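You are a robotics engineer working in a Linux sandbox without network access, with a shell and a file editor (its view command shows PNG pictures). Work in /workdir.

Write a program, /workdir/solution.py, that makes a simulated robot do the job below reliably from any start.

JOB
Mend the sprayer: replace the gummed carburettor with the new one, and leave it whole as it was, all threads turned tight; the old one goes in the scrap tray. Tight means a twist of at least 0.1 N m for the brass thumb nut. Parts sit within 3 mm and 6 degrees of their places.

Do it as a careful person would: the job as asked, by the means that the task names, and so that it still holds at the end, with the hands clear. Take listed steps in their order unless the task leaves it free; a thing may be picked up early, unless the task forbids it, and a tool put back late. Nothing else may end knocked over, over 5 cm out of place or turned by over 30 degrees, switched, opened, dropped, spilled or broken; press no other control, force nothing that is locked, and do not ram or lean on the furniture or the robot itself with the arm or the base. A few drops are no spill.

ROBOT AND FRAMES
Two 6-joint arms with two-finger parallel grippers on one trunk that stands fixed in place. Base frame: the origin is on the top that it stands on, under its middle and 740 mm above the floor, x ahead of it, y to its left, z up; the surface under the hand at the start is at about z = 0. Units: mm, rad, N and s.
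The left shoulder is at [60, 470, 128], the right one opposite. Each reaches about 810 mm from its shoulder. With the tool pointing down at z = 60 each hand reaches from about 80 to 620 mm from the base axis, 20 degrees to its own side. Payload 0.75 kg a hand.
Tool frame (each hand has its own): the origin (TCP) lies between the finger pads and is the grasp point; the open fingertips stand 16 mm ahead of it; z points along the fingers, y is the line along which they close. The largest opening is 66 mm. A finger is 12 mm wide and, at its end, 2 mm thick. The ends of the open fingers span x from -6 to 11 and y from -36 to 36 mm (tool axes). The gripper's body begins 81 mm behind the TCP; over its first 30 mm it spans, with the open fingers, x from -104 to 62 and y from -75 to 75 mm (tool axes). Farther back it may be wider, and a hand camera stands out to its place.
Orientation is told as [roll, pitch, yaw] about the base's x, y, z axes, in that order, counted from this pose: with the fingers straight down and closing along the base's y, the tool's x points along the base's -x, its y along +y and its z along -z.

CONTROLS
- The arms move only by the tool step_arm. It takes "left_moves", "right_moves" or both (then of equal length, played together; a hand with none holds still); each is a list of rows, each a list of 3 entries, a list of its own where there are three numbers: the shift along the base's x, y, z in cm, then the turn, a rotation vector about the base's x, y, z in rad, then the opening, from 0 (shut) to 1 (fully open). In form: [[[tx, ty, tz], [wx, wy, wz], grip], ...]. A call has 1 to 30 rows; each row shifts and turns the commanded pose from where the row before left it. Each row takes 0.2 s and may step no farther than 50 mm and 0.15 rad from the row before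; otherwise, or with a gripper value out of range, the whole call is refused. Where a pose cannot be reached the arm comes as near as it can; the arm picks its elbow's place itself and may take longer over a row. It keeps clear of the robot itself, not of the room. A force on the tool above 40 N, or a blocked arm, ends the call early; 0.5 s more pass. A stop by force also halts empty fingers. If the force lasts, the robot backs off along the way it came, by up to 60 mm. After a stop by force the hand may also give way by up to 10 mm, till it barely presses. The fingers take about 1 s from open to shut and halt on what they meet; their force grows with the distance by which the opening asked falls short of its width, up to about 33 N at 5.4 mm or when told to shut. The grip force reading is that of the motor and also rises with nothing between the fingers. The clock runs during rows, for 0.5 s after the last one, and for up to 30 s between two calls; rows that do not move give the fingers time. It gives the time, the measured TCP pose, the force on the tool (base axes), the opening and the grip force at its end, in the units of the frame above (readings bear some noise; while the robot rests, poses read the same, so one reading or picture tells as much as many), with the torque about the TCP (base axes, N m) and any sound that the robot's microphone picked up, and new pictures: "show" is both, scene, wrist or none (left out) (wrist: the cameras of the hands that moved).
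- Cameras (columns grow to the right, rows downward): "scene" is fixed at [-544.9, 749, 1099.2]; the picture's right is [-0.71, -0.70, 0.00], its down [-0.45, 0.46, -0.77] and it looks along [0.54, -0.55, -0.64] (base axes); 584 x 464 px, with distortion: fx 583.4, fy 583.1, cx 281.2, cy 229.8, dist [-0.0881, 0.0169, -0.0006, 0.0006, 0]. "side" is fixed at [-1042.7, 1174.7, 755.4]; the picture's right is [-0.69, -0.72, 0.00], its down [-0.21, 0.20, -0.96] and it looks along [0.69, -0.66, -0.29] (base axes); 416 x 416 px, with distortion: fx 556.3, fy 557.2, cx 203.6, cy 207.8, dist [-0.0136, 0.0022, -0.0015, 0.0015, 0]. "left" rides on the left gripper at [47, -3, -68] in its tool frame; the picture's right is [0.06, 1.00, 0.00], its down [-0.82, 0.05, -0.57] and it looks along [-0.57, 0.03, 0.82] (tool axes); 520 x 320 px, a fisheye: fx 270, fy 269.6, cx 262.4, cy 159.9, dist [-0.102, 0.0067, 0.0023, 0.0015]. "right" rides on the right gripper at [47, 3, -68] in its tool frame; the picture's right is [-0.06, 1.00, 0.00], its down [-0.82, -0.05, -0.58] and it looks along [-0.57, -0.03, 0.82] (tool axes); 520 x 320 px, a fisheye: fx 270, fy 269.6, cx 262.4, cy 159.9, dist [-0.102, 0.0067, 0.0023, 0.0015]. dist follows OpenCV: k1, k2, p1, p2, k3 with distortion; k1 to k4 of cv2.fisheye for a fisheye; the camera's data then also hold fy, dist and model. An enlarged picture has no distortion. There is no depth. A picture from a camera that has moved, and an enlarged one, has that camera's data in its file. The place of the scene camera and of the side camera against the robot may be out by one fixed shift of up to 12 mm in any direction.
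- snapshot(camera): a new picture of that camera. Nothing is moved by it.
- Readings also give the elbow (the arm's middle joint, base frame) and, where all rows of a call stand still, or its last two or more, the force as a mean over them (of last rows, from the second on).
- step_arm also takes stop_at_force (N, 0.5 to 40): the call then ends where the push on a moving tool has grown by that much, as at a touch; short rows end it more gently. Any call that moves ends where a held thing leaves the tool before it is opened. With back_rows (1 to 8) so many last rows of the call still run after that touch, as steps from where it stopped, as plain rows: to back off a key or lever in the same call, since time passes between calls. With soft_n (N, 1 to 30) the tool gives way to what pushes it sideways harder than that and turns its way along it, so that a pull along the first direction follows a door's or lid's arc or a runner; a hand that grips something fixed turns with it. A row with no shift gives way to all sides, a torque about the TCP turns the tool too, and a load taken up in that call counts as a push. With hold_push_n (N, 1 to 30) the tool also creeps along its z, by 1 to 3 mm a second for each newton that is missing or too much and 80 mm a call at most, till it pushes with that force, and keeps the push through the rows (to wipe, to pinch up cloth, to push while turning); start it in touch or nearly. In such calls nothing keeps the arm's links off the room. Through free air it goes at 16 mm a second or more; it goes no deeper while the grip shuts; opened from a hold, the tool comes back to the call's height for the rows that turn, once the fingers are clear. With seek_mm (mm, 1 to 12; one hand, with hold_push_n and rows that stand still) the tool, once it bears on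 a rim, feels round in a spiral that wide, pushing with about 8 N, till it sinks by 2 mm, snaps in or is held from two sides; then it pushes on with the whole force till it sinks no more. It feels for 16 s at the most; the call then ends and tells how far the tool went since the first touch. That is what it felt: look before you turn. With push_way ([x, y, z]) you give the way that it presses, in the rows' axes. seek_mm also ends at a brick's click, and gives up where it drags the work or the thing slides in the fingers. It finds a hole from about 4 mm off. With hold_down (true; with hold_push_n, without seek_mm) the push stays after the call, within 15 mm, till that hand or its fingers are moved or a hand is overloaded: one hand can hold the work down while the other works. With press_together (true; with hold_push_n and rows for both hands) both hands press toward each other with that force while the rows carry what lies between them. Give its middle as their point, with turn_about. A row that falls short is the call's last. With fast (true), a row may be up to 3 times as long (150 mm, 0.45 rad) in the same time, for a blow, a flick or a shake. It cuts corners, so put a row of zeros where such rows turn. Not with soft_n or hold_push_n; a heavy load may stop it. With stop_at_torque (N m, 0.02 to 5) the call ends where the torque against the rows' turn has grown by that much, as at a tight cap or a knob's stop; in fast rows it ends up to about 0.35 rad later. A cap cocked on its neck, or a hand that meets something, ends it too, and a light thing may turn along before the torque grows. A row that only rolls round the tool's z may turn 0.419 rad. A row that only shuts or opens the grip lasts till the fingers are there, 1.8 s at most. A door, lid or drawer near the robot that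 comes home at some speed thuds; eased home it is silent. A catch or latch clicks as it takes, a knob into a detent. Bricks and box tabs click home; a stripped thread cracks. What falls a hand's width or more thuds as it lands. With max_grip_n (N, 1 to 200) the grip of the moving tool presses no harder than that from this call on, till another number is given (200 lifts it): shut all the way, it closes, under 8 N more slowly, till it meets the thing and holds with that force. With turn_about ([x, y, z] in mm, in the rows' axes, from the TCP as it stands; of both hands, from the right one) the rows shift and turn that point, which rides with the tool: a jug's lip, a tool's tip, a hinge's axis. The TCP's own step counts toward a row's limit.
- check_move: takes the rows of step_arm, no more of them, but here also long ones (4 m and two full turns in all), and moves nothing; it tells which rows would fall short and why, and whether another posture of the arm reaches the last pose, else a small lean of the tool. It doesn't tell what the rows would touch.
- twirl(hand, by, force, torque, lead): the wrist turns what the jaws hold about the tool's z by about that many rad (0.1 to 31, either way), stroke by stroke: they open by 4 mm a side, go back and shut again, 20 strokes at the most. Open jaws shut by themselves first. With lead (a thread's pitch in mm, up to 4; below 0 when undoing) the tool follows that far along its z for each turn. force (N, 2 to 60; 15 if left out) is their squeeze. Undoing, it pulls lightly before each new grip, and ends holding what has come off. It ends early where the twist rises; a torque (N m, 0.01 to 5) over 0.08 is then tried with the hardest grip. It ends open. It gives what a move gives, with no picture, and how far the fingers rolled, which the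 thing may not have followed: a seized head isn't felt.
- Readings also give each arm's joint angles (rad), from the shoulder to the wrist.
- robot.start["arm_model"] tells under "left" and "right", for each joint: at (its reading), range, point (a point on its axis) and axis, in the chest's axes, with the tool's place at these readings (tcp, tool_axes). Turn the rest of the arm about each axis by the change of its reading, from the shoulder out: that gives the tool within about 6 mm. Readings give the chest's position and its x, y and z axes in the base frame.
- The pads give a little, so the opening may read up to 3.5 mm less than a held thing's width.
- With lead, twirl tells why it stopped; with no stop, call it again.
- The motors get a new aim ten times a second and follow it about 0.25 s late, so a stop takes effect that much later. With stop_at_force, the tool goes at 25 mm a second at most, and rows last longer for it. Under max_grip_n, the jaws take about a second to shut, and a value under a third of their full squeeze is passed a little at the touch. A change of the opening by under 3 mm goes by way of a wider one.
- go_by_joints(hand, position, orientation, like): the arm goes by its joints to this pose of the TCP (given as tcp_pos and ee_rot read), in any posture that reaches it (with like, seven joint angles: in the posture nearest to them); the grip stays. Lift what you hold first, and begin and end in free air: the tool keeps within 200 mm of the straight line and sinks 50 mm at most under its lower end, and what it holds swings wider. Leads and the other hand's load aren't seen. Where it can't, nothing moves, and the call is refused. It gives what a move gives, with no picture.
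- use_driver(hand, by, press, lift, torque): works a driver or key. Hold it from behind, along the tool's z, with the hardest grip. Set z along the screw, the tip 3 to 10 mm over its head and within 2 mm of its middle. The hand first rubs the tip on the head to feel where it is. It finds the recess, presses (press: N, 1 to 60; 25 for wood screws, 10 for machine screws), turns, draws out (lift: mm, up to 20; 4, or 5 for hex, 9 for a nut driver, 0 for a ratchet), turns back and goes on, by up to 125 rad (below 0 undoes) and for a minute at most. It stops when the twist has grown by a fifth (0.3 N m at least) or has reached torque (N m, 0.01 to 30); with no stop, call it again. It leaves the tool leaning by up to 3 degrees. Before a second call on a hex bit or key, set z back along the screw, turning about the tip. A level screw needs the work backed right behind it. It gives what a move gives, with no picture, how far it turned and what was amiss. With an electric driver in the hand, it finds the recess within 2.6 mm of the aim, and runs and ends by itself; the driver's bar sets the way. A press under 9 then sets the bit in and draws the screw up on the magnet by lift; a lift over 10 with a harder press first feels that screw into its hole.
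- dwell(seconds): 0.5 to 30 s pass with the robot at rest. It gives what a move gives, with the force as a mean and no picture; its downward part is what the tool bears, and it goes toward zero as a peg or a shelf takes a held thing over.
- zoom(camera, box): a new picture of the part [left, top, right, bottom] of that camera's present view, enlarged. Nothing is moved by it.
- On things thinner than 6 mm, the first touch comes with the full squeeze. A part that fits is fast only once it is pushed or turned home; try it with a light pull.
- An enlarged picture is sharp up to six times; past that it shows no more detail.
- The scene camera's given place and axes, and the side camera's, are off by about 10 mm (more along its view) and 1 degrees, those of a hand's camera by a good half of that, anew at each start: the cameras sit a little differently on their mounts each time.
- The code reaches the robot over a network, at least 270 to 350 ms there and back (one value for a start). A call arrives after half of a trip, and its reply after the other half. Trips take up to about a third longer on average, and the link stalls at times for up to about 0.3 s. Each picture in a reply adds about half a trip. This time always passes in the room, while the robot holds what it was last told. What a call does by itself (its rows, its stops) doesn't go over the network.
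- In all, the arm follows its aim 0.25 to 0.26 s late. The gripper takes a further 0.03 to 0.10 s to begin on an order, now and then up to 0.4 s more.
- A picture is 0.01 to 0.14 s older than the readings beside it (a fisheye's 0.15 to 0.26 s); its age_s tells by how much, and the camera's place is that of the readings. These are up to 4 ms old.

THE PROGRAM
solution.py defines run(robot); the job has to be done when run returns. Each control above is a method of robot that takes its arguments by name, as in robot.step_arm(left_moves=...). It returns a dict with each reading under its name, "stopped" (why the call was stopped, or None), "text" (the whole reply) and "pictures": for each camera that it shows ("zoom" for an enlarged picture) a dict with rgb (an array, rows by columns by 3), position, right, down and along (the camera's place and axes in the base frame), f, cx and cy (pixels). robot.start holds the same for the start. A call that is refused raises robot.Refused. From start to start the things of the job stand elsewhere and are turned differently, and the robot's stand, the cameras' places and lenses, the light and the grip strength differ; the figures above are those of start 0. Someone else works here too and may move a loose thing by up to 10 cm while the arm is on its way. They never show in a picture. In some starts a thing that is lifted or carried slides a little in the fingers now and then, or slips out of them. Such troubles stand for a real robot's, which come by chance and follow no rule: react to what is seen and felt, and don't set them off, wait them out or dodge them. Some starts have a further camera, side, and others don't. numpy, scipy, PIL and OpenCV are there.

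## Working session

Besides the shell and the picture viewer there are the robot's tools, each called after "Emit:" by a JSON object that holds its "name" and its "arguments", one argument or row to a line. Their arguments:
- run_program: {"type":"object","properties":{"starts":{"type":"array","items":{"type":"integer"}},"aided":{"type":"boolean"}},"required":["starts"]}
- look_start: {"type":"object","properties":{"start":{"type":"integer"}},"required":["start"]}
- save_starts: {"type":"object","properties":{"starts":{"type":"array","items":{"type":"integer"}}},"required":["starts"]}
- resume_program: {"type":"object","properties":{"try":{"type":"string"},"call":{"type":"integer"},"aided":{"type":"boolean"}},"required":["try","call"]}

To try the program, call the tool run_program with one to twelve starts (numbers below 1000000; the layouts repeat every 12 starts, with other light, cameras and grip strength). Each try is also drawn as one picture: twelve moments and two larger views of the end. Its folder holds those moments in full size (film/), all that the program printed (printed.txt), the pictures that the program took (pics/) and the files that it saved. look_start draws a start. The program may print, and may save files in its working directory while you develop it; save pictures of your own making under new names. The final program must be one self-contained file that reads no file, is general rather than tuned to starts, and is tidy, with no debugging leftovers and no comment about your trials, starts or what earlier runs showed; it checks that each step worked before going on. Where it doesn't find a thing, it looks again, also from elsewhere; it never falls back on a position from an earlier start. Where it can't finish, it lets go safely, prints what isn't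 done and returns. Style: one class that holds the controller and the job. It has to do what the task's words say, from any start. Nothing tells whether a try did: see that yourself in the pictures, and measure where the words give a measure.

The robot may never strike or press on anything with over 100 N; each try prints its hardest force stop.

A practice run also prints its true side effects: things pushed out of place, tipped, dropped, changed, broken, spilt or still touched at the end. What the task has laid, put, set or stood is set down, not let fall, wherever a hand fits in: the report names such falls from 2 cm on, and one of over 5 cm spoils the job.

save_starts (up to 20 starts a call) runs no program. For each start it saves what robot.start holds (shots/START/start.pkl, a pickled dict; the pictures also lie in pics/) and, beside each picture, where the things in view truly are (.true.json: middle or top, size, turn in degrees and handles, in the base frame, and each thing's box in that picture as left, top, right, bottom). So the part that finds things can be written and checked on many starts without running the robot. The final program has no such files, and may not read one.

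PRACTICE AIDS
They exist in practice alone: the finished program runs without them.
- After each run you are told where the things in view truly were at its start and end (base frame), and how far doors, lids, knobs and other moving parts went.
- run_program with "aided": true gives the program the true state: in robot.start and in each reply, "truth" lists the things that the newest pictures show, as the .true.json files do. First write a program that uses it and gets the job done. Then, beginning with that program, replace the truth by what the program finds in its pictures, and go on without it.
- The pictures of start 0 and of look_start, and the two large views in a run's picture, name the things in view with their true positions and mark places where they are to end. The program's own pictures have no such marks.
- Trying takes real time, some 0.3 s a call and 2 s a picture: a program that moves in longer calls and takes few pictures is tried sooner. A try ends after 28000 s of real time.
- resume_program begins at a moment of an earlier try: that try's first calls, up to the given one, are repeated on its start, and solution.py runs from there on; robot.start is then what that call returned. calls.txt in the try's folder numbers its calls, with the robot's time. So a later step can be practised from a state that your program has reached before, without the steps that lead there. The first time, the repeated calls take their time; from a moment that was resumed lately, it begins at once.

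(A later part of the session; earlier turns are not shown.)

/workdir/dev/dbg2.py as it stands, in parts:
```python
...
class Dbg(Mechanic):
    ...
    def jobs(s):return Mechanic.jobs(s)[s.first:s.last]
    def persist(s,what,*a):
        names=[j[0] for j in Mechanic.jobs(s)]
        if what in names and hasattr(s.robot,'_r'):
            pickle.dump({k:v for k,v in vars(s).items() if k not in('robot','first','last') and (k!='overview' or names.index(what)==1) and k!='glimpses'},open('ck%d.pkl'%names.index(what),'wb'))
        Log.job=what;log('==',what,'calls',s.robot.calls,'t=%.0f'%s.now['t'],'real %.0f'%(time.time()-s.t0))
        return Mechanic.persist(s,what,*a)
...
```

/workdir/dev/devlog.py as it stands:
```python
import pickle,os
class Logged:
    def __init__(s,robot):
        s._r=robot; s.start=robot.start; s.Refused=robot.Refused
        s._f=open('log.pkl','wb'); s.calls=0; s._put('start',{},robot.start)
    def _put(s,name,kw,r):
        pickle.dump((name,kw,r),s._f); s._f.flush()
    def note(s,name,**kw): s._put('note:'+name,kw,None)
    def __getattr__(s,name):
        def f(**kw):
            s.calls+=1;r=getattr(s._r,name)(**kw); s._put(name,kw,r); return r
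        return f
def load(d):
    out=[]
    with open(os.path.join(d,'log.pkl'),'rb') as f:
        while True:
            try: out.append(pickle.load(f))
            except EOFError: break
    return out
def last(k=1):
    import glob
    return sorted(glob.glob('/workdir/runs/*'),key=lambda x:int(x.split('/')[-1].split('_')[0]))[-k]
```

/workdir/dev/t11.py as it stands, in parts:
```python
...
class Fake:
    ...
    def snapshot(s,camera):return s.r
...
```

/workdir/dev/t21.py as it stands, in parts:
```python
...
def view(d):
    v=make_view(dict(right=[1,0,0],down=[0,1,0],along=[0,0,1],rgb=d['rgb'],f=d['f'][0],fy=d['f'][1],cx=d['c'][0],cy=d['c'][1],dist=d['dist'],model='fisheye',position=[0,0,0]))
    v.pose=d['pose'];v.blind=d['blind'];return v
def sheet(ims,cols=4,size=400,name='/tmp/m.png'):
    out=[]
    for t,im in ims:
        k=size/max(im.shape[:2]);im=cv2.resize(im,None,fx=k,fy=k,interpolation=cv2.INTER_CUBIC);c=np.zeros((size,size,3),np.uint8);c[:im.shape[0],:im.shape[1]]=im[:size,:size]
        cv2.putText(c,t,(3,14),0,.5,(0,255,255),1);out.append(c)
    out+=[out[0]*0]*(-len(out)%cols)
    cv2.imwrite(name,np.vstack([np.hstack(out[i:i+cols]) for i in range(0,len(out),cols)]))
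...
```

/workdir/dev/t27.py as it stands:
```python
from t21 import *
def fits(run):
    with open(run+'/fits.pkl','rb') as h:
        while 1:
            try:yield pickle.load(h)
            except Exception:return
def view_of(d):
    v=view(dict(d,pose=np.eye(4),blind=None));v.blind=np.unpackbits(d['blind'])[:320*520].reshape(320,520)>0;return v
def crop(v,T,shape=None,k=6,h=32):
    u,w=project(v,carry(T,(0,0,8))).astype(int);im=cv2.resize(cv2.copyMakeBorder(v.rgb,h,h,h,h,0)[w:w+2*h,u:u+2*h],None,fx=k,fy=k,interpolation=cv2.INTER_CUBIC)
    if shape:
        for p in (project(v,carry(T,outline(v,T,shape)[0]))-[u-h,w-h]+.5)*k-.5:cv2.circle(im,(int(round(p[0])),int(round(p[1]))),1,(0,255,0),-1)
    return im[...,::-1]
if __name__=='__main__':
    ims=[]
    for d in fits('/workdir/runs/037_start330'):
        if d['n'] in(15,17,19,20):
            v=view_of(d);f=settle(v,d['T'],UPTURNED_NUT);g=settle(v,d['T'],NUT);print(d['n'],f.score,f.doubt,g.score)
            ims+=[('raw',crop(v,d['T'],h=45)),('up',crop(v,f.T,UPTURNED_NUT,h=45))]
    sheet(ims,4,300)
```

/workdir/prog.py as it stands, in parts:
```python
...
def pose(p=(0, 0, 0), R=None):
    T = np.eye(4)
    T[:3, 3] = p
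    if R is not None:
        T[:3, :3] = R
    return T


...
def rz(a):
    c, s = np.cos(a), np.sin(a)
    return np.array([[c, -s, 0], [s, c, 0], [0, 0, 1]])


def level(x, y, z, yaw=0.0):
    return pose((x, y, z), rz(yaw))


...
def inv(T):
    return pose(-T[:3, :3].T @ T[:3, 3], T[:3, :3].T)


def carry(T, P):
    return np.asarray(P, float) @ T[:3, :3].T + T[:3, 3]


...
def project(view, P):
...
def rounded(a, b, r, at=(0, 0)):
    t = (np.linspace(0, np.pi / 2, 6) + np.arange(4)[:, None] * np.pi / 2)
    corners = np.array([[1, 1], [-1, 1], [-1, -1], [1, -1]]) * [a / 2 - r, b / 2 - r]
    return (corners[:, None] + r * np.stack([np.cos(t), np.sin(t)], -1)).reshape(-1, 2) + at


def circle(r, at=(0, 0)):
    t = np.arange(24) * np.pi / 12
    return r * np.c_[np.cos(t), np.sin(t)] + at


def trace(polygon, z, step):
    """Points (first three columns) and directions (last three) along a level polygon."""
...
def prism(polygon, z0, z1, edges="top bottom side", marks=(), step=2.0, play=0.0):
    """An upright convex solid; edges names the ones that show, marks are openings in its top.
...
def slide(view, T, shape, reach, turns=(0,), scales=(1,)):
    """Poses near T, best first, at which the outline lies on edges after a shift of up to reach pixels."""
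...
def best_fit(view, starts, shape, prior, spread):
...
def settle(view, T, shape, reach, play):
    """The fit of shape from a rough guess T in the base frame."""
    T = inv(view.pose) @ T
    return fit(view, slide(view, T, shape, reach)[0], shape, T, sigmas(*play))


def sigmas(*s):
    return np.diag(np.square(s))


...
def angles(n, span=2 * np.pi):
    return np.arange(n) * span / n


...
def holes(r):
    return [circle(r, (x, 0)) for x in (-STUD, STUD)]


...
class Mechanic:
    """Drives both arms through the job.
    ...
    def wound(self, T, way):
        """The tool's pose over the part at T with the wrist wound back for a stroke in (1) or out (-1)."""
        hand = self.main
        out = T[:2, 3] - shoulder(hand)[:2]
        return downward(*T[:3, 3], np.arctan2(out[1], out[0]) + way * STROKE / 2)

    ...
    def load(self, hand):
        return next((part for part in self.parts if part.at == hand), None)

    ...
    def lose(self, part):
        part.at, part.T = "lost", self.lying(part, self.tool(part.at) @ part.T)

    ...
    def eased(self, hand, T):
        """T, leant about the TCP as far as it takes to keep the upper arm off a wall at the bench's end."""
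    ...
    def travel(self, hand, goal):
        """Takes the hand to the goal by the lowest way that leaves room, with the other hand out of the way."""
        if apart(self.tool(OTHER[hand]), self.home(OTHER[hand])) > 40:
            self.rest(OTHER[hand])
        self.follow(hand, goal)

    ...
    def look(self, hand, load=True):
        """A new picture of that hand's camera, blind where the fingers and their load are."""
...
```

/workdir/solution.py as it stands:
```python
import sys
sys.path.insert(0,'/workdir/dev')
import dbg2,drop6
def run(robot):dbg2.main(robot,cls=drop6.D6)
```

```bash
cd /workdir && cat > dev/drop7.py <<'E'
# lets cover, old and new carburettor go on their way; saves close pictures and truth
import dbg2,zlib
from dbg2 import *
class Dropped(Exception):pass
class D7(Dbg):
    armed=None;shots=[]
    def truth(s,key):
        out={}
        for c in ('scene','left','right'):
            for e in s.robot.snapshot(camera=c)['truth']:
                if key in e['name']:out=e
        return out
    def play(s,h,moves,**o):
        if s.armed and len(moves)>6 and s.armed.at==h and sys._getframe(1).f_code.co_name=='follow':
            p=s.armed;s.armed=None
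            rng=np.random.default_rng(zlib.crc32(str(s.robot.start['left_tcp_pos']).encode()+str(s.now['t']).encode()))
            k=int(len(moves)*rng.uniform(.1,.9))
            try:Dbg.play(s,h,moves[:k]+[66]+moves[k:],**o)
            except RuntimeError:pass
            s.robot.dwell(seconds=2)
            key=p.name.split()[0 if p.kind=='carb' else 1]
            e=s.truth(key);print('DROP',key,'%d/%d'%(k,len(moves)),e.get('centre'),e.get('yaw'),'tilt',e.get('tilt'))
            s.lose(p)
            if e:
                c=e['centre'];p.at,p.T='loose',level(c[0],c[1],0,np.radians(e['yaw']))
                if c[2]<60 and e['tilt']>5:
                  for j,(z,dy) in enumerate(((130,0),(130,1.2))):
                    try:
                        G=s.wound(level(c[0],c[1],z),0);G=G@pose(R=rz(dy))
                        s.travel(h,s.eased(h,G));v=s.look(h)
                        s.shots.append(dict(rgb=v.rgb,f=v.f,c=v.c,dist=v.dist,pose=v.pose,blind=v.blind,truth=e))
                    except RuntimeError as x:print(x)
                pickle.dump(s.shots,open('shots.pkl','wb'))
                if c[2]>100:raise SystemExit
            raise Dropped
        return Dbg.play(s,h,moves,**o)
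    def work(s):
        s.shots=[]
        try:
            for j in Mechanic.jobs(s)[:7]:
                s.armed=j[2] if len(j)>2 and j[2] in(s.cover,s.old,s.new) else None
                try:
                    if not s.persist(*j):print('FAILED');break
                except Dropped:pass
        except SystemExit:pass
E
sed -i 's/drop6/drop7/g;s/D6/D7/' solution.py; cat solution.py
cat > dev/t41.py <<'E'
from t21 import *
ims=[]
for n in (374,378,381,383):
    for d in pickle.load(open(glob.glob('/workdir/runs/044_start%d/shots.pkl'%n)[0],'rb'))[:3]:
        ims.append((str(n),d['rgb'][:,100:420,::-1]))
sheet(ims,6,260)
E
cd dev; python t41.py
```

```text
import sys
sys.path.insert(0,'/workdir/dev')
import dbg2,drop7
def run(robot):dbg2.main(robot,cls=drop7.D7)
```

View /tmp/m.png

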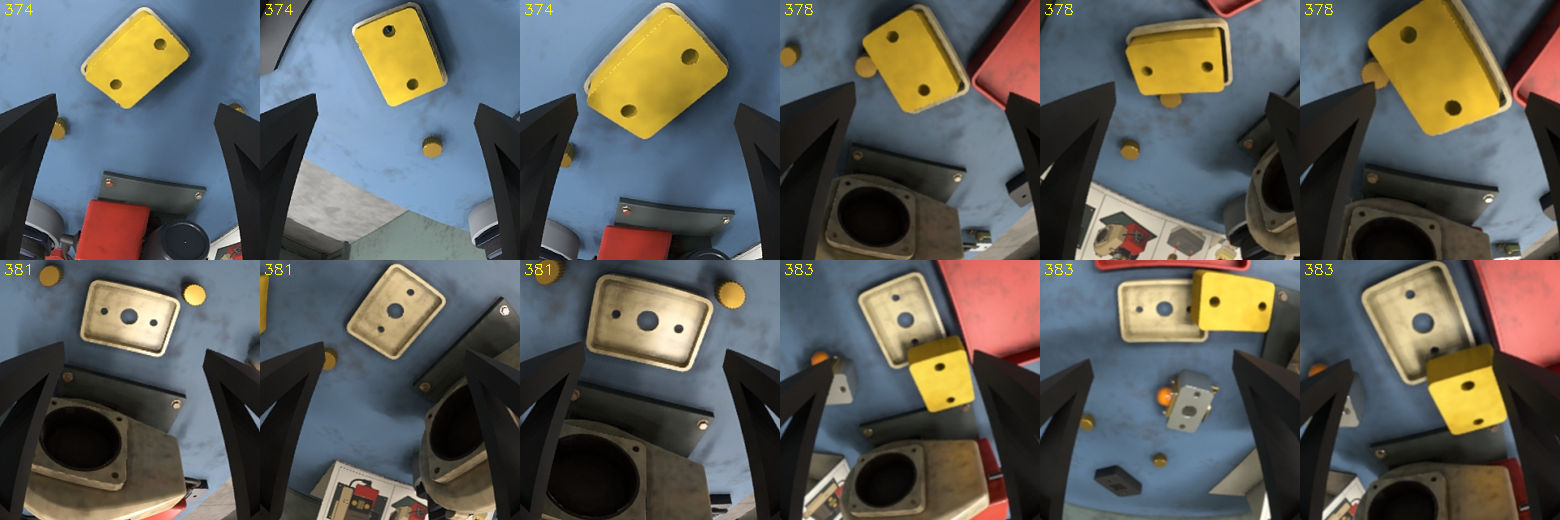

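Emit:
{"name": "run_program", "arguments": {
  "starts": [384,385,386,387,388,389,390,391,392,393,394,395],
  "aided": true
}}

```text
start 384: the program ran to its end; ended at 448 s after 189 calls; force stops 0; side effects: gummed carb was dropped, not set down; picture: runs/045_start384/film.png
truly, at the start (base frame, mm): new carburettor middle [179.0, -92.0, 15.0], turned -15.0 degrees; cream filter housing middle [145.0, 60.0, 178.0], turned -90.0 degrees; yellow filter foam middle [145.0, 60.0, 186.0], turned -90.0 degrees; black filter cover middle [145.0, 60.0, 194.0], turned -90.0 degrees; brass thumb nut middle [145.0, 82.0, 211.0], turned -90.0 degrees; brass thumb nut middle [145.0, 38.0, 211.0], turned -90.0 degrees; gummed carburettor middle [141.0, 60.0, 157.0], turned -90.0 degrees; scrap tray top [37.0, -207.0, 4.0], turned 125.0 degrees
truly, at the end (base frame, mm): new carburettor middle [72.0, -50.0, 27.0], turned -50.0 degrees; cream filter housing middle [304.0, 366.0, 6.0], turned 91.0 degrees; yellow filter foam middle [304.0, 366.0, 15.0], turned 91.0 degrees; black filter cover middle [222.0, 253.0, 10.0], turned 32.0 degrees; brass thumb nut middle [40.0, 195.0, 8.0], turned 77.0 degrees; brass thumb nut middle [203.0, 255.0, 8.0], turned 18.0 degrees; gummed carburettor middle [119.0, -79.0, 25.0], turned -43.0 degrees; scrap tray top [37.0, -207.0, 4.0], turned 125.0 degrees; scrap tray middle [37.0, -207.0, 12.0], turned 125.0 degrees; carburettor leaflet middle [435.0, 63.0, 133.0], turned -80.0 degrees
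DROP cover 12/31 [222.0, 253.0, 10.0] 32.0 tilt 0
DROP gummed 8/18 [115.0, -73.0, 25.0] -58.0 tilt 90
DROP new 9/17 [72.0, -50.0, 27.0] -50.0 tilt 90

start 385: the program ran to its end; ended at 436 s after 185 calls; force stops 0; side effects: gummed carb was dropped, not set down; picture: runs/045_start385/film.png
truly, at the start (base frame, mm): new carburettor middle [126.0, -248.0, 15.0], turned -90.0 degrees; cream filter housing middle [145.0, 60.0, 178.0], turned -90.0 degrees; yellow filter foam middle [145.0, 60.0, 186.0], turned -90.0 degrees; black filter cover middle [145.0, 60.0, 194.0], turned -90.0 degrees; brass thumb nut middle [145.0, 82.0, 211.0], turned -90.0 degrees; brass thumb nut middle [145.0, 38.0, 211.0], turned -90.0 degrees; gummed carburettor middle [141.0, 60.0, 157.0], turned -90.0 degrees; scrap tray top [181.0, -116.0, 4.0], turned 171.0 degrees; carburettor leaflet middle [408.0, -5.0, 133.0], turned -80.0 degrees; scrap tray middle [181.0, -116.0, 12.0], turned 171.0 degrees
truly, at the end (base frame, mm): new carburettor middle [116.0, -232.0, 15.0], turned -89.0 degrees; cream filter housing middle [355.0, 315.0, 6.0], turned 61.0 degrees; yellow filter foam middle [355.0, 315.0, 15.0], turned 61.0 degrees; black filter cover middle [256.0, 227.0, 10.0], turned 10.0 degrees; brass thumb nut middle [41.0, 194.0, 8.0], turned 76.0 degrees; brass thumb nut middle [205.0, 254.0, 8.0], turned 15.0 degrees; gummed carburettor middle [-65.0, -165.0, 15.0], turned 11.0 degrees; scrap tray top [181.0, -116.0, 4.0], turned 171.0 degrees; scrap tray middle [181.0, -116.0, 12.0], turned 171.0 degrees; carburettor leaflet middle [408.0, -5.0, 133.0], turned -80.0 degrees
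DROP cover 14/27 [256.0, 227.0, 10.0] 10.0 tilt 0
DROP gummed 7/15 [-65.0, -165.0, 15.0] 11.0 tilt 0
DROP new 1/7 [116.0, -232.0, 15.0] -89.0 tilt 0

start 386: the program ran to its end; ended at 392 s after 165 calls; force stops 0; side effects: gummed carb was dropped, not set down; picture: runs/045_start386/film.png
truly, at the start (base frame, mm): new carburettor middle [205.0, -102.0, 15.0], turned -6.0 degrees; cream filter housing middle [145.0, 60.0, 178.0], turned -90.0 degrees; black filter cover middle [145.0, 60.0, 194.0], turned -90.0 degrees; brass thumb nut middle [145.0, 82.0, 211.0], turned -90.0 degrees; brass thumb nut middle [145.0, 38.0, 211.0], turned -90.0 degrees; gummed carburettor middle [141.0, 60.0, 157.0], turned -90.0 degrees; scrap tray top [13.0, -211.0, 4.0], turned 110.0 degrees
truly, at the end (base frame, mm): new carburettor middle [205.0, -102.0, 15.0], turned -6.0 degrees; cream filter housing middle [309.0, 316.0, 6.0], turned -29.0 degrees; yellow filter foam middle [309.0, 316.0, 15.0], turned -29.0 degrees; black filter cover middle [354.0, 180.0, 10.0], turned 80.0 degrees; brass thumb nut middle [42.0, 193.0, 8.0], turned 77.0 degrees; brass thumb nut middle [204.0, 255.0, 8.0], turned 18.0 degrees; gummed carburettor middle [140.0, 59.0, 157.0], turned -89.0 degrees; scrap tray top [13.0, -211.0, 4.0], turned 110.0 degrees; scrap tray middle [13.0, -211.0, 12.0], turned 110.0 degrees; carburettor leaflet middle [445.0, 32.0, 133.0], turned -106.0 degrees
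DROP cover 6/19 [354.0, 180.0, 10.0] 80.0 tilt 180
DROP gummed 1/14 [140.0, 59.0, 157.0] -89.0 tilt 0

start 387: the program ran to its end; ended at 427 s after 182 calls; force stops 0; side effects: filter lid on the floor; gummed carb was dropped, not set down; picture: runs/045_start387/film.png
truly, at the start (base frame, mm): new carburettor middle [257.0, 176.0, 15.0], turned -119.0 degrees; cream filter housing middle [155.0, 40.0, 178.0], turned 90.0 degrees; black filter cover middle [155.0, 40.0, 194.0], turned 90.0 degrees; brass thumb nut middle [155.0, 18.0, 211.0], turned 90.0 degrees; brass thumb nut middle [155.0, 62.0, 211.0], turned 90.0 degrees; gummed carburettor middle [159.0, 40.0, 157.0], turned 90.0 degrees; scrap tray top [235.0, 390.0, 4.0], turned 90.0 degrees; scrap tray middle [235.0, 390.0, 12.0], turned 90.0 degrees
truly, at the end (base frame, mm): new carburettor middle [232.0, 147.0, 15.0], turned -158.0 degrees; cream filter housing middle [272.0, -66.0, 6.0], turned -91.0 degrees; yellow filter foam middle [273.0, -66.0, 15.0], turned -91.0 degrees; black filter cover middle [628.0, 550.0, -730.0], turned 35.0 degrees; brass thumb nut middle [137.0, 234.0, 8.0], turned 164.0 degrees; brass thumb nut middle [20.0, 221.0, 8.0], turned 164.0 degrees; gummed carburettor middle [201.0, 213.0, 15.0], turned 104.0 degrees; scrap tray top [235.0, 390.0, 4.0], turned 90.0 degrees; carburettor leaflet middle [-171.0, 69.0, 133.0], turned 93.0 degrees
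DROP cover 5/19 [628.0, 550.0, -730.0] 35.0 tilt 180
there is no free way for the hand
DROP gummed 8/20 [201.0, 213.0, 15.0] 104.0 tilt 0
DROP new 10/26 [232.0, 147.0, 15.0] -158.0 tilt 0

start 388: the program ran to its end; ended at 409 s after 189 calls; force stops 0; side effects: gummed carb on the floor; gummed carb was dropped, not set down; picture: runs/045_start388/film.png
truly, at the start (base frame, mm): new carburettor middle [208.0, -155.0, 16.0], turned -162.0 degrees; cream filter housing middle [145.0, -40.0, 178.0], turned -90.0 degrees; black filter cover middle [145.0, -40.0, 194.0], turned -90.0 degrees; brass thumb nut middle [145.0, -18.0, 211.0], turned -90.0 degrees; brass thumb nut middle [145.0, -62.0, 211.0], turned -90.0 degrees; gummed carburettor middle [140.0, -40.0, 157.0], turned -90.0 degrees; scrap tray top [39.0, -201.0, 4.0], turned -112.0 degrees; scrap tray middle [39.0, -201.0, 12.0], turned -112.0 degrees
truly, at the end (base frame, mm): new carburettor middle [49.0, -241.0, 22.0], turned -43.0 degrees; cream filter housing middle [291.0, -340.0, 6.0], turned -178.0 degrees; yellow filter foam middle [290.0, -340.0, 15.0], turned -179.0 degrees; black filter cover middle [423.0, -329.0, 10.0], turned -128.0 degrees; brass thumb nut middle [308.0, -234.0, 8.0], turned -6.0 degrees; brass thumb nut middle [189.0, -278.0, 8.0], turned -36.0 degrees; gummed carburettor middle [-295.0, -490.0, -725.0], turned -43.0 degrees; scrap tray top [38.0, -201.0, 4.0], turned -112.0 degrees; scrap tray middle [38.0, -201.0, 12.0], turned -112.0 degrees; carburettor leaflet middle [402.0, 81.0, 133.0], turned -85.0 degrees
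DROP cover 17/22 [423.0, -329.0, 10.0] -128.0 tilt 180
DROP gummed 5/15 [-295.0, -490.0, -725.0] -43.0 tilt 0
DROP new 12/17 [49.0, -241.0, 22.0] -43.0 tilt 165

start 389: the program ran to its end; ended at 443 s after 198 calls; force stops 1, the hardest at 40 N; side effects: gummed carb was dropped, not set down; picture: runs/045_start389/film.png
truly, at the start (base frame, mm): new carburettor middle [-3.0, -147.0, 15.0], turned -36.0 degrees; cream filter housing middle [145.0, -40.0, 178.0], turned -90.0 degrees; black filter cover middle [145.0, -40.0, 194.0], turned -90.0 degrees; brass thumb nut middle [145.0, -18.0, 211.0], turned -90.0 degrees; brass thumb nut middle [145.0, -62.0, 211.0], turned -90.0 degrees; gummed carburettor middle [140.0, -40.0, 157.0], turned -90.0 degrees; scrap tray top [142.0, -291.0, 4.0], turned -101.0 degrees; scrap tray middle [142.0, -291.0, 12.0], turned -101.0 degrees
truly, at the end (base frame, mm): new carburettor middle [3.0, -149.0, 15.0], turned -32.0 degrees; cream filter housing middle [445.0, -280.0, 6.0], turned 60.0 degrees; yellow filter foam middle [445.0, -280.0, 15.0], turned 61.0 degrees; black filter cover middle [377.0, -353.0, 10.0], turned 152.0 degrees; brass thumb nut middle [307.0, -281.0, 8.0], turned 19.0 degrees; brass thumb nut middle [-5.0, -248.0, 8.0], turned -12.0 degrees; gummed carburettor middle [139.0, -187.0, 15.0], turned -102.0 degrees; scrap tray top [142.0, -291.0, 4.0], turned -101.0 degrees; carburettor leaflet middle [387.0, 29.0, 133.0], turned -84.0 degrees; scrap tray middle [142.0, -291.0, 12.0], turned -101.0 degrees
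DROP cover 15/22 [377.0, -353.0, 10.0] 152.0 tilt 0
Trying to put the gummed carburettor in the scrap tray: stopped in row 15 (right hand): the force on the tool passed its limit at 40 N (the readings are from after the stop); the commanded pose is now the measured one
DROP gummed 6/17 [139.0, -187.0, 15.0] -102.0 tilt 0
DROP new 4/17 [3.0, -149.0, 15.0] -32.0 tilt 0

start 390: the program ran to its end; ended at 302 s after 125 calls; force stops 0; side effects: none; picture: runs/045_start390/film.png
truly, at the start (base frame, mm): new carburettor middle [302.0, -26.0, 15.0], turned -3.0 degrees; cream filter housing middle [155.0, 40.0, 178.0], turned 90.0 degrees; black filter cover middle [155.0, 40.0, 194.0], turned 90.0 degrees; brass thumb nut middle [155.0, 18.0, 211.0], turned 90.0 degrees; brass thumb nut middle [155.0, 62.0, 211.0], turned 90.0 degrees; gummed carburettor middle [159.0, 40.0, 157.0], turned 90.0 degrees; scrap tray top [230.0, 286.0, 4.0], turned 75.0 degrees; scrap tray middle [230.0, 286.0, 12.0], turned 75.0 degrees
truly, at the end (base frame, mm): new carburettor middle [302.0, -26.0, 15.0], turned -3.0 degrees; cream filter housing middle [155.0, 40.0, 178.0], turned 90.0 degrees; yellow filter foam middle [155.0, 42.0, 187.0], turned 90.0 degrees; black filter cover middle [163.0, 36.0, 207.0], turned 117.0 degrees; brass thumb nut middle [59.0, 221.0, 8.0], turned 167.0 degrees; brass thumb nut middle [-5.0, 261.0, 8.0], turned 107.0 degrees; gummed carburettor middle [159.0, 40.0, 157.0], turned 90.0 degrees; scrap tray top [230.0, 286.0, 4.0], turned 75.0 degrees; scrap tray middle [230.0, 286.0, 12.0], turned 75.0 degrees
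DROP cover 2/19 [163.0, 36.0, 207.0] 117.0 tilt 1

start 391: the program ran to its end; ended at 466 s after 191 calls; force stops 0; side effects: gummed carb was dropped, not set down; picture: runs/045_start391/film.png
truly, at the start (base frame, mm): new carburettor middle [161.0, -203.0, 15.0], turned 27.0 degrees; cream filter housing middle [145.0, -40.0, 178.0], turned -90.0 degrees; yellow filter foam middle [145.0, -40.0, 186.0], turned -90.0 degrees; black filter cover middle [145.0, -40.0, 194.0], turned -90.0 degrees; brass thumb nut middle [145.0, -18.0, 211.0], turned -90.0 degrees; brass thumb nut middle [145.0, -62.0, 211.0], turned -90.0 degrees; gummed carburettor middle [141.0, -40.0, 157.0], turned -90.0 degrees; scrap tray top [28.0, -171.0, 4.0], turned 6.0 degrees
truly, at the end (base frame, mm): new carburettor middle [143.0, -58.0, 157.0], turned -151.0 degrees; cream filter housing middle [445.0, -342.0, 6.0], turned 59.0 degrees; yellow filter foam middle [445.0, -341.0, 15.0], turned 59.0 degrees; black filter cover middle [316.0, -261.0, 10.0], turned -169.0 degrees; brass thumb nut middle [235.0, -298.0, 8.0], turned -129.0 degrees; brass thumb nut middle [340.0, -341.0, 8.0], turned 80.0 degrees; gummed carburettor middle [24.0, -157.0, 32.0], turned 18.0 degrees; scrap tray top [28.0, -171.0, 4.0], turned 6.0 degrees; carburettor leaflet middle [404.0, -1.0, 133.0], turned -109.0 degrees; scrap tray middle [28.0, -171.0, 12.0], turned 6.0 degrees
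DROP cover 12/37 [316.0, -261.0, 10.0] -169.0 tilt 180
DROP gummed 7/15 [24.0, -157.0, 32.0] 18.0 tilt 90
DROP new 33/39 [143.0, -58.0, 157.0] -151.0 tilt 0

start 392: the program ran to its end; ended at 457 s after 203 calls; force stops 0; side effects: gummed carb was dropped, not set down; picture: runs/045_start392/film.png
truly, at the start (base frame, mm): new carburettor middle [224.0, -113.0, 15.0], turned -107.0 degrees; cream filter housing middle [145.0, 60.0, 178.0], turned -90.0 degrees; black filter cover middle [145.0, 60.0, 194.0], turned -90.0 degrees; brass thumb nut middle [145.0, 82.0, 211.0], turned -90.0 degrees; brass thumb nut middle [145.0, 38.0, 211.0], turned -90.0 degrees; gummed carburettor middle [141.0, 60.0, 157.0], turned -90.0 degrees; scrap tray top [16.0, -196.0, 4.0], turned 179.0 degrees
truly, at the end (base frame, mm): new carburettor middle [155.0, -220.0, 15.0], turned 70.0 degrees; cream filter housing middle [342.0, 255.0, 6.0], turned 61.0 degrees; yellow filter foam middle [343.0, 255.0, 15.0], turned 61.0 degrees; black filter cover middle [246.0, 174.0, 10.0], turned -17.0 degrees; brass thumb nut middle [46.0, 196.0, 8.0], turned 76.0 degrees; brass thumb nut middle [209.0, 253.0, 8.0], turned 16.0 degrees; gummed carburettor middle [-40.0, -68.0, 15.0], turned -7.0 degrees; scrap tray top [14.0, -201.0, 4.0], turned 178.0 degrees; carburettor leaflet middle [410.0, -68.0, 133.0], turned -81.0 degrees; scrap tray middle [14.0, -201.0, 12.0], turned 178.0 degrees
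DROP cover 12/27 [246.0, 174.0, 10.0] -17.0 tilt 0
DROP gummed 4/15 [-40.0, -68.0, 15.0] -7.0 tilt 0
DROP new 11/15 [155.0, -220.0, 15.0] 70.0 tilt 0

start 393: the program ran to its end; ended at 417 s after 186 calls; force stops 0; side effects: gummed carb was dropped, not set down; picture: runs/045_start393/film.png
truly, at the start (base frame, mm): new carburettor middle [277.0, 192.0, 15.0], turned -44.0 degrees; cream filter housing middle [155.0, 40.0, 178.0], turned 90.0 degrees; black filter cover middle [155.0, 40.0, 194.0], turned 90.0 degrees; brass thumb nut middle [155.0, 18.0, 211.0], turned 90.0 degrees; brass thumb nut middle [155.0, 62.0, 211.0], turned 90.0 degrees; gummed carburettor middle [159.0, 40.0, 157.0], turned 90.0 degrees; scrap tray top [235.0, 390.0, 4.0], turned 90.0 degrees; scrap tray middle [235.0, 390.0, 12.0], turned 90.0 degrees
truly, at the end (base frame, mm): new carburettor middle [251.0, 169.0, 15.0], turned -84.0 degrees; cream filter housing middle [274.0, -65.0, 6.0], turned -89.0 degrees; yellow filter foam middle [273.0, -64.0, 15.0], turned -89.0 degrees; black filter cover middle [14.0, 281.0, 10.0], turned 90.0 degrees; brass thumb nut middle [155.0, 233.0, 8.0], turned -163.0 degrees; brass thumb nut middle [-10.0, 193.0, 8.0], turned -103.0 degrees; gummed carburettor middle [192.0, 169.0, 15.0], turned 103.0 degrees; scrap tray top [235.0, 390.0, 4.0], turned 90.0 degrees; carburettor leaflet middle [-179.0, -91.0, 133.0], turned 96.0 degrees
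DROP cover 11/18 [14.0, 281.0, 10.0] 90.0 tilt 180
DROP gummed 6/20 [192.0, 169.0, 15.0] 103.0 tilt 0
DROP new 11/37 [251.0, 169.0, 15.0] -84.0 tilt 0

start 394: the program ran to its end; ended at 431 s after 179 calls; force stops 0; side effects: gummed carb was dropped, not set down; picture: runs/045_start394/film.png
truly, at the start (base frame, mm): new carburettor middle [38.0, 120.0, 15.0], turned -140.0 degrees; cream filter housing middle [145.0, 60.0, 178.0], turned -90.0 degrees; yellow filter foam middle [145.0, 60.0, 186.0], turned -90.0 degrees; black filter cover middle [145.0, 60.0, 194.0], turned -90.0 degrees; brass thumb nut middle [145.0, 82.0, 211.0], turned -90.0 degrees; brass thumb nut middle [145.0, 38.0, 211.0], turned -90.0 degrees; gummed carburettor middle [141.0, 60.0, 157.0], turned -90.0 degrees; scrap tray top [44.0, -165.0, 4.0], turned 147.0 degrees; carburettor leaflet middle [351.0, 72.0, 133.0], turned -89.0 degrees
truly, at the end (base frame, mm): new carburettor middle [-10.0, 98.0, 15.0], turned -136.0 degrees; cream filter housing middle [279.0, 390.0, 6.0], turned -120.0 degrees; yellow filter foam middle [278.0, 390.0, 15.0], turned -120.0 degrees; black filter cover middle [191.0, 230.0, 10.0], turned 76.0 degrees; brass thumb nut middle [101.0, 225.0, 8.0], turned 76.0 degrees; brass thumb nut middle [-6.0, 225.0, 8.0], turned -14.0 degrees; gummed carburettor middle [212.0, -271.0, 15.0], turned -178.0 degrees; scrap tray top [44.0, -165.0, 4.0], turned 147.0 degrees; scrap tray middle [44.0, -165.0, 12.0], turned 147.0 degrees; carburettor leaflet middle [351.0, 72.0, 133.0], turned -89.0 degrees
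DROP cover 3/27 [191.0, 230.0, 10.0] 76.0 tilt 0
DROP gummed 13/22 [212.0, -271.0, 15.0] -178.0 tilt 180
there is no free way for the hand
there is no free way for the hand
DROP new 8/15 [-10.0, 98.0, 15.0] -136.0 tilt 180
the arm cannot follow

start 395: the program ran to its end; ended at 439 s after 194 calls; force stops 0; side effects: gummed carb was dropped, not set down; picture: runs/045_start395/film.png
truly, at the start (base frame, mm): new carburettor middle [222.0, -207.0, 15.0], turned -18.0 degrees; cream filter housing middle [145.0, -40.0, 178.0], turned -90.0 degrees; black filter cover middle [145.0, -40.0, 194.0], turned -90.0 degrees; brass thumb nut middle [145.0, -18.0, 211.0], turned -90.0 degrees; brass thumb nut middle [145.0, -62.0, 211.0], turned -90.0 degrees; gummed carburettor middle [140.0, -40.0, 157.0], turned -90.0 degrees; scrap tray top [19.0, -224.0, 4.0], turned -179.0 degrees
truly, at the end (base frame, mm): new carburettor middle [291.0, -176.0, 15.0], turned 1.0 degrees; cream filter housing middle [176.0, -311.0, 6.0], turned 180.0 degrees; yellow filter foam middle [176.0, -311.0, 15.0], turned 180.0 degrees; black filter cover middle [376.0, -302.0, 10.0], turned -133.0 degrees; brass thumb nut middle [338.0, -236.0, 8.0], turned 82.0 degrees; brass thumb nut middle [253.0, -326.0, 8.0], turned -38.0 degrees; gummed carburettor middle [10.0, -226.0, 19.0], turned -28.0 degrees; scrap tray top [19.0, -224.0, 4.0], turned -179.0 degrees; scrap tray middle [19.0, -224.0, 12.0], turned -179.0 degrees; carburettor leaflet middle [439.0, 86.0, 133.0], turned -109.0 degrees
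DROP cover 15/23 [376.0, -302.0, 10.0] -133.0 tilt 180
DROP gummed 11/16 [10.0, -226.0, 19.0] -28.0 tilt 0
DROP new 5/42 [291.0, -176.0, 15.0] 1.0 tilt 0
```

```bash
cd /workdir; for r in $(ls -d runs/0{1,2,3,4}*_start* | grep -v "03[3-9]_\|04[0-2]_\|04[45]_"); do if grep -q "left the tool\|left the fingers" $r/printed.txt 2>/dev/null; then echo "$r: $(grep -m3 'left the tool\|left the fingers' $r/printed.txt | cut -c1-95 | tr '\n' '|') => $(tail -1 $r/printed.txt | cut -c1-40)"; grep -h "left the tool\|thud" $r/trace.txt 2>/dev/null | head -3 | cut -c1-90; fi; done; ls -d runs/0{1,2,3,4}*_start* | grep -v "03[3-9]_\|04[0-2]_\|04[45]_" | cut -d_ -f1 | uniq -c | tr '\n' ' '
```

```text
runs/013_start7: STOP t=434 tool [ 153.6  -189.55  223.85] [  1.08   0.76 116.66] F [0.6, 1.1, 3.6] M [-0.19, 0.| => CHECKPOINT filteron calls 92 t 553.9
runs/025_start106: Trying to tighten the first nut: stopped in row 1 (left hand): the held thing left the tool; th| => The sprayer is mended.
277 t=646 l pick_up.rise n=3 [117.3 216.6  38.2] [ -0.8  -0.7 150.3] F [0.6 2.3 2.6] Mz 0.
runs/027_start243: Trying to fit the new carburettor: the new carburettor has left the fingers| => The sprayer is mended.
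runs/029_start308: Trying to take off the filter housing: stopped in row 11 (left hand): the held thing left the t| => The sprayer is mended.
146 t=350 l take_off n=11 [148.4  58.7 237.7] [  0.4  -0.4 -89.8] F [ 1.6 -6.9  5.2] Mz -0
runs/029_start311: Trying to tighten the second nut: stopped in row 1 (right hand): the held thing left the tool; | => The sprayer is mended.
369 t=822 r start_thread.rise n=1 [146.8 -67.9 245.9] [ -0.2   0.9 -82.4] F [1.4 6.8 5.5] 
runs/030_start312: Trying to take off the second nut: stopped in row 7 (left hand): the held thing left the tool; | => Not done: tighten the second nut
runs/030_start313: Trying to put the gummed carburettor in the scrap tray: stopped in row 17 (left hand): the held| => The sprayer is mended.
runs/030_start316: Trying to put the gummed carburettor in the scrap tray: stopped in row 17 (right hand): the hel| => The sprayer is mended.
runs/030_start321: Trying to refit the filter housing: the filter housing with its foam has left the fingers| => The sprayer is mended.
runs/032_start321: Trying to take off the filter housing: stopped in row 11 (left hand): the held thing left the t|Trying to refit the filter housing: stopped in row 1 (left hand): the held thing left the tool;| => The sprayer is mended.
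146 t=342 l take_off n=11 [150.6  34.4 234.1] [  0.   -0.2 -91.3] F [ 1.3 -5.3  5.3] Mz -0
236 t=520 l follow n=36 [283.5 -55.1  92.2] [   0.4    0.5 -179.7] F [  4.7 -12.7   3.6] M
runs/032_start332: Trying to put the gummed carburettor in the scrap tray: stopped in row 17 (left hand): the held| => The sprayer is mended.
162 t=391 l take_off n=17 [152.5  62.3 250. ] [-0.6  0.1 -0. ] F [-0.1  0.7  1.3] Mz 0.01 
runs/043_start360: Trying to take off the filter housing: the filter housing with its foam has left the fingers|Trying to put the gummed carburettor in the scrap tray: stopped in row 3 (right hand): the held| => The sprayer is mended.
141 t=338 l follow n=17 [103.1 271.8 124.9] [   0.5   -1.2 -120.5] F [-1.7 -0.5  4. ] Mz -
365 t=736 r lift.rise n=3 [ 90.4 -87.6 102.3] [   1.4   -1.  -149.7] F [ 0.   1.1 -0.6] Mz
runs/043_start369: Trying to tighten the second nut: stopped in row 2 (left hand): the held thing left the tool; t| => The sprayer is mended.
335 t=743 l lift.rise n=3 [ -9.1 240.1  45.2] [ 0.9 -0.7 29.9] F [-0.4 -1.1  4.8] Mz 0.03 
      1 runs/010       1 runs/011       1 runs/012       1 runs/013       1 runs/014       1 runs/015      12 runs/018       1 runs/019       1 runs/020       2 runs/021       2 runs/022       2 runs/023       2 runs/024       2 runs/025       6 runs/026      12 runs/027       8 runs/028      12 runs/029      12 runs/030      12 runs/031      12 runs/032      12 runs/043 
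```

```bash
cd /workdir && cat > dev/t42.py <<'E'
from t21 import *
ims=[]
for f in sorted(glob.glob('/workdir/runs/045_*/shots.pkl')):
    for d in pickle.load(open(f,'rb')):
        v=view(d);e=d['truth'];u,w=project(v,carry(inv(v.pose),e['centre'])).astype(int)
        im=cv2.copyMakeBorder(v.rgb,100,100,100,100,0)[w+15:w+185,u+15:u+185,::-1]
        if im.size:ims.append(('%s %s t%d'%(f.split('start')[1][:3],e['name'][:5],e['tilt']),im))
sheet(ims,6,240)
E
cd dev; python t42.py; cd ..; for r in runs/032_* runs/043_*; do awk '/^== refit the filter housing/{f=1} /^== refit the filter cover/{f=0} f&&/measure/{printf "%s ",$4}' $r/trace.txt; done; echo; for r in runs/032_* runs/043_*; do awk '/^== refit the filter cover/{f=1} /^== tighten the first/{f=0} f&&/measure/{printf "%s ",$4}' $r/trace.txt; done
```

```text
0.92 0.88 0.99 0.98 0.97 0.90 0.88 0.98 0.92 0.96 0.87 0.91 0.94 0.98 0.91 0.89 0.97 0.99 0.92 0.84 1.00 0.98 0.98 0.85 0.88 0.94 0.59 0.59 0.90 0.90 0.93 0.97 0.96 0.97 0.86 1.00 0.89 0.87 0.92 0.90 0.99 0.98 0.93 0.90 0.99 0.98 0.98 0.86 0.89 0.93 
0.95 0.96 0.97 0.99 0.96 0.91 0.95 0.98 0.99 0.96 0.96 0.94 0.97 0.93 0.91 0.89 0.85 0.95 0.93 0.98 0.93 0.96 0.93 0.90 0.96 0.95 0.92 0.95 1.00 0.95 0.96 0.98 0.95 0.96 0.91 0.91 0.94 0.95 0.94 0.96 0.95 0.97 0.96 0.98 0.97 0.98 0.97 0.98 
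```

View /tmp/m.png

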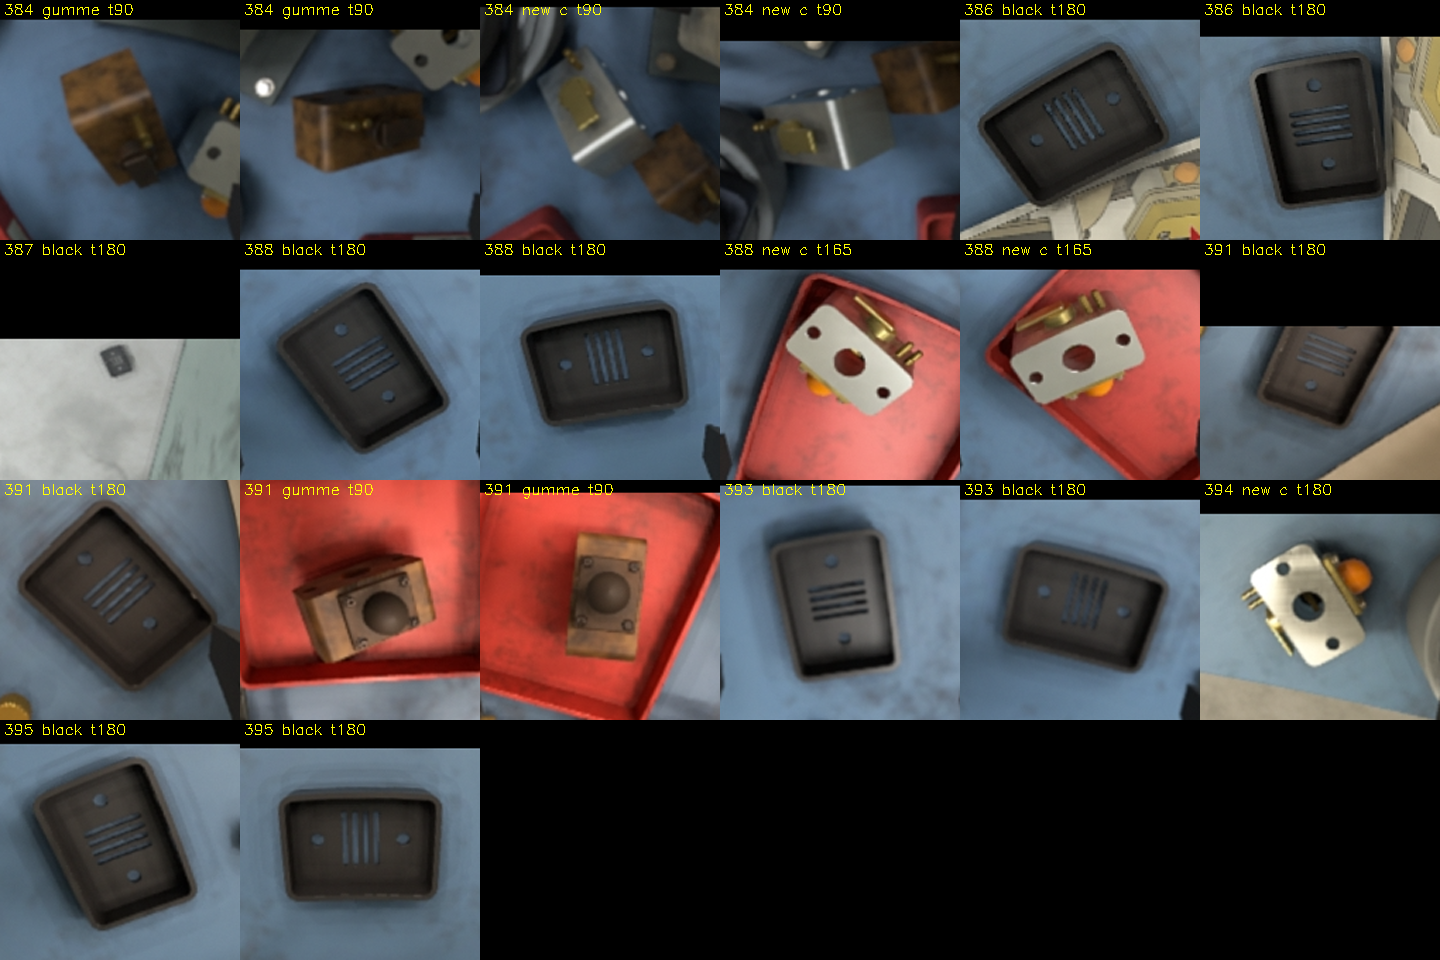

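```bash
cd /workdir && cat > dev/t43.py <<'E'
from t27 import *
import time
SHELL=rounded(76,56,7.5)
def tub(height,floor,marks,w=3):
    base=prism(SHELL,0,floor,"bottom",marks=marks)
    base.lines=np.concatenate([base.lines]+[trace(rim,height,2) for rim in(SHELL,rounded(76-2*w,56-2*w,7.5-w))])
    return [base]
FOAM=[prism(rounded(66,46,4.2),0,21,"top side",marks=holes(4.4))]
def fall(v,T,shape,play=ASLANT):
    starts=[T]+[T@pose((0,0,8),rz(a)@rx(.2)@rz(-a)) for a in angles(4)]
    out=[]
    for S in starts:
        S=inv(v.pose)@S;out.append(best_fit(v,slide(v,S,shape,24)[:1],shape,S,sigmas(*play)))
    return max(out,key=worth)
if __name__=='__main__':
  for f in sorted(glob.glob('/workdir/runs/045_*/shots.pkl')):
    for d in pickle.load(open(f,'rb')):
        e=d['truth']
        if 'cover' not in e['name'] or e['centre'][2]<0:continue
        v=view(d);T=level(*e['centre'][:2],0,np.radians(e['yaw']))
        r=[settle(v,T,tub(20,fl,SLOTS+holes(3.35),w),24,(4,4,1.5,.015,.015,.1)) for fl,w in((2,3),(3,3),(4,3),(6,3),(3,2),(3,2.5),(3,3.5))]
        u=fall(v,T,COVER);g=fall(v,T,tub(20,3,SLOTS+holes(3.35)))
        print(f[-13:-10],['%.2f'%x.score for x in r],'upright %.2f'%u.score,'tub %.2f'%g.score,(v.pose@g.T)[2,2:].round(3))
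  for f in sorted(glob.glob('/workdir/runs/044_*/shots.pkl')):
    for d in pickle.load(open(f,'rb'))[:3]:
        v=view(d);out=[]
        for key,shape in(('housing',HOUSING),('foam',HOUSING),('foam',FOAM),('housing',tub(12,3.5,holes(3.35)+[circle(7.5)]))):
            e=d['truth'][key];T=level(*e['centre'][:2],0,np.radians(e['yaw']))@level(2,-2,0,.05)
            t=time.time();g=fall(v,T,shape);W=v.pose@g.T
            out.append('%.2f z%4.1f t%2.0f'%(g.score,W[2,3],np.degrees(np.arccos(W[2,2]))))
        print(f[-13:-10],' | '.join(out),flush=True)
E
cd dev; time python t43.py
```

```text
386 ['0.89', '0.84', '0.81', '0.81', '0.65', '0.84', '0.85'] upright 0.73 tub 0.84 [1.    0.916]
386 ['0.83', '0.83', '0.83', '0.84', '0.65', '0.79', '0.85'] upright 0.77 tub 0.82 [1.    0.394]
388 ['0.96', '0.94', '0.88', '0.87', '0.64', '0.92', '0.93'] upright 0.77 tub 0.92 [1.    1.758]
388 ['0.94', '0.92', '0.92', '0.90', '0.70', '0.93', '0.92'] upright 0.66 tub 0.93 [1.    1.794]
391 ['0.86', '0.84', '0.84', '0.81', '0.65', '0.75', '0.88'] upright 0.68 tub 0.87 [ 0.999 -0.698]
391 ['0.93', '0.87', '0.86', '0.82', '0.63', '0.78', '0.88'] upright 0.63 tub 0.87 [1.    1.179]
393 ['0.80', '0.84', '0.83', '0.83', '0.62', '0.76', '0.84'] upright 0.74 tub 0.85 [ 0.999 -1.358]
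393 ['0.89', '0.88', '0.90', '0.90', '0.67', '0.83', '0.89'] upright 0.72 tub 0.87 [ 1.    -0.796]
395 ['0.90', '0.83', '0.80', '0.83', '0.64', '0.74', '0.85'] upright 0.71 tub 0.82 [ 1.    -0.665]
395 ['0.94', '0.92', '0.92', '0.92', '0.66', '0.88', '0.93'] upright 0.70 tub 0.93 [ 1.    -1.303]
372 0.95 z-0.2 t 2 | 0.95 z-0.2 t 2 | 0.90 z 2.3 t 2 | 0.50 z 5.8 t13
372 0.98 z 0.1 t 2 | 0.98 z 0.1 t 2 | 0.96 z 3.9 t 2 | 0.64 z 7.0 t 5
372 0.89 z-0.3 t 1 | 0.89 z-0.3 t 1 | 0.99 z 2.6 t 1 | 0.47 z 1.9 t 2
373 0.87 z 1.5 t 1 | 0.88 z 1.6 t 1 | 0.96 z 4.6 t 1 | 0.64 z 1.4 t 1
373 0.81 z 2.6 t 2 | 0.87 z 2.1 t 2 | 0.87 z 3.4 t 4 | 0.59 z 5.6 t 8
373 0.89 z 1.6 t 2 | 0.92 z 3.6 t 4 | 0.99 z 5.7 t 1 | 0.57 z 2.4 t 3
374 0.86 z 5.5 t 9 | 0.84 z 1.6 t 2 | 0.92 z 9.2 t 9 | 0.65 z 1.2 t 2
374 0.87 z 1.5 t 7 | 0.87 z 1.5 t 7 | 0.98 z 8.4 t10 | 0.59 z10.3 t10
374 0.89 z 5.4 t11 | 0.89 z 5.4 t11 | 0.97 z 9.4 t 9 | 0.52 z 6.2 t 6
375 0.94 z 1.6 t 2 | 0.94 z 1.6 t 2 | 0.96 z 4.5 t 2 | 0.65 z 3.3 t 6
375 0.93 z 1.4 t 1 | 0.93 z 1.4 t 1 | 0.97 z 3.7 t 2 | 0.72 z 4.8 t 7
375 0.96 z-0.1 t 4 | 0.96 z-0.1 t 4 | 0.95 z 4.2 t 2 | 0.62 z 4.2 t 2
376 0.91 z 1.2 t 1 | 0.91 z 1.2 t 1 | 0.99 z 3.3 t 3 | 0.67 z 5.9 t10
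376 0.83 z 1.9 t 1 | 0.83 z 1.9 t 1 | 0.74 z 8.2 t 8 | 0.58 z 7.8 t10
376 0.94 z 2.4 t 1 | 0.85 z 2.3 t 3 | 0.98 z 5.9 t 1 | 0.60 z 7.4 t 3
377 0.89 z 1.7 t 3 | 0.89 z 1.7 t 3 | 0.87 z10.4 t 8 | 0.56 z 8.2 t16
377 0.96 z 2.6 t 1 | 0.96 z 2.6 t 1 | 0.94 z 4.6 t 1 | 0.65 z 2.7 t 3
377 0.94 z 3.2 t 3 | 0.94 z 2.2 t 5 | 0.95 z 7.5 t 4 | 0.60 z 8.5 t 9
378 0.95 z12.9 t16 | 0.89 z12.6 t15 | 0.95 z15.9 t15 | 0.53 z 7.6 t12
378 0.62 z10.7 t10 | 0.94 z13.0 t15 | 0.86 z13.8 t13 | 0.42 z 7.5 t11
378 0.73 z 8.5 t12 | 0.74 z 8.5 t12 | 0.88 z15.8 t16 | 0.40 z10.8 t11
379 0.92 z 3.5 t 3 | 0.90 z 5.5 t 5 | 0.92 z 6.9 t 3 | 0.68 z 3.5 t 3
379 0.96 z 2.8 t 3 | 0.96 z 2.8 t 3 | 0.97 z 4.8 t 2 | 0.57 z 8.2 t 6
379 0.98 z 1.1 t 1 | 0.98 z 1.2 t 1 | 1.00 z 4.9 t 2 | 0.69 z 5.0 t 2
380 0.99 z 1.3 t 1 | 0.99 z 1.3 t 1 | 0.99 z 6.4 t 2 | 0.60 z 6.3 t11
380 0.95 z 1.1 t 1 | 0.95 z 1.1 t 1 | 0.95 z 3.2 t 3 | 0.60 z 5.5 t13
380 0.99 z 1.8 t 1 | 0.99 z 1.8 t 1 | 0.99 z 6.1 t 2 | 0.61 z 8.2 t 3
381 0.75 z 8.2 t14 | 0.00 z-0.0 tnan | 0.00 z-0.0 tnan | 0.89 z 1.0 t 1
381 0.79 z 2.6 t 5 | 0.68 z-3.6 t 0 | 0.90 z-1.3 t 1 | 0.97 z 1.3 t 1
381 0.79 z 6.9 t 8 | 0.00 z-0.0 tnan | 0.00 z-0.0 tnan | 0.85 z 0.9 t 1
382 0.90 z 1.2 t 3 | 0.90 z 1.2 t 3 | 0.88 z 4.4 t 2 | 0.61 z 1.0 t 2
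382 0.94 z 1.7 t 1 | 0.94 z 1.7 t 1 | 1.00 z 3.9 t 2 | 0.70 z 5.0 t 6
382 0.83 z 2.1 t 2 | 0.83 z 2.1 t 2 | 0.87 z 5.5 t 1 | 0.48 z 6.9 t13
383 0.76 z 1.4 t11 | 0.80 z 6.7 t13 | 0.92 z 9.8 t13 | 0.87 z 1.9 t 2
383 0.72 z-1.5 t 8 | 0.71 z 6.6 t13 | 0.90 z 9.6 t13 | 0.73 z-0.1 t 0
383 0.74 z 5.0 t 6 | 0.81 z 7.4 t14 | 0.96 z 8.1 t13 | 0.82 z 3.1 t 5/workdir/dev/t43.py:30: RuntimeWarning: invalid value encountered in arccos
  out.append('%.2f z%4.1f t%2.0f'%(g.score,W[2,3],np.degrees(np.arccos(W[2,2]))))

real	5m51.318s
user	5m50.591s
sys	0m0.605s
```

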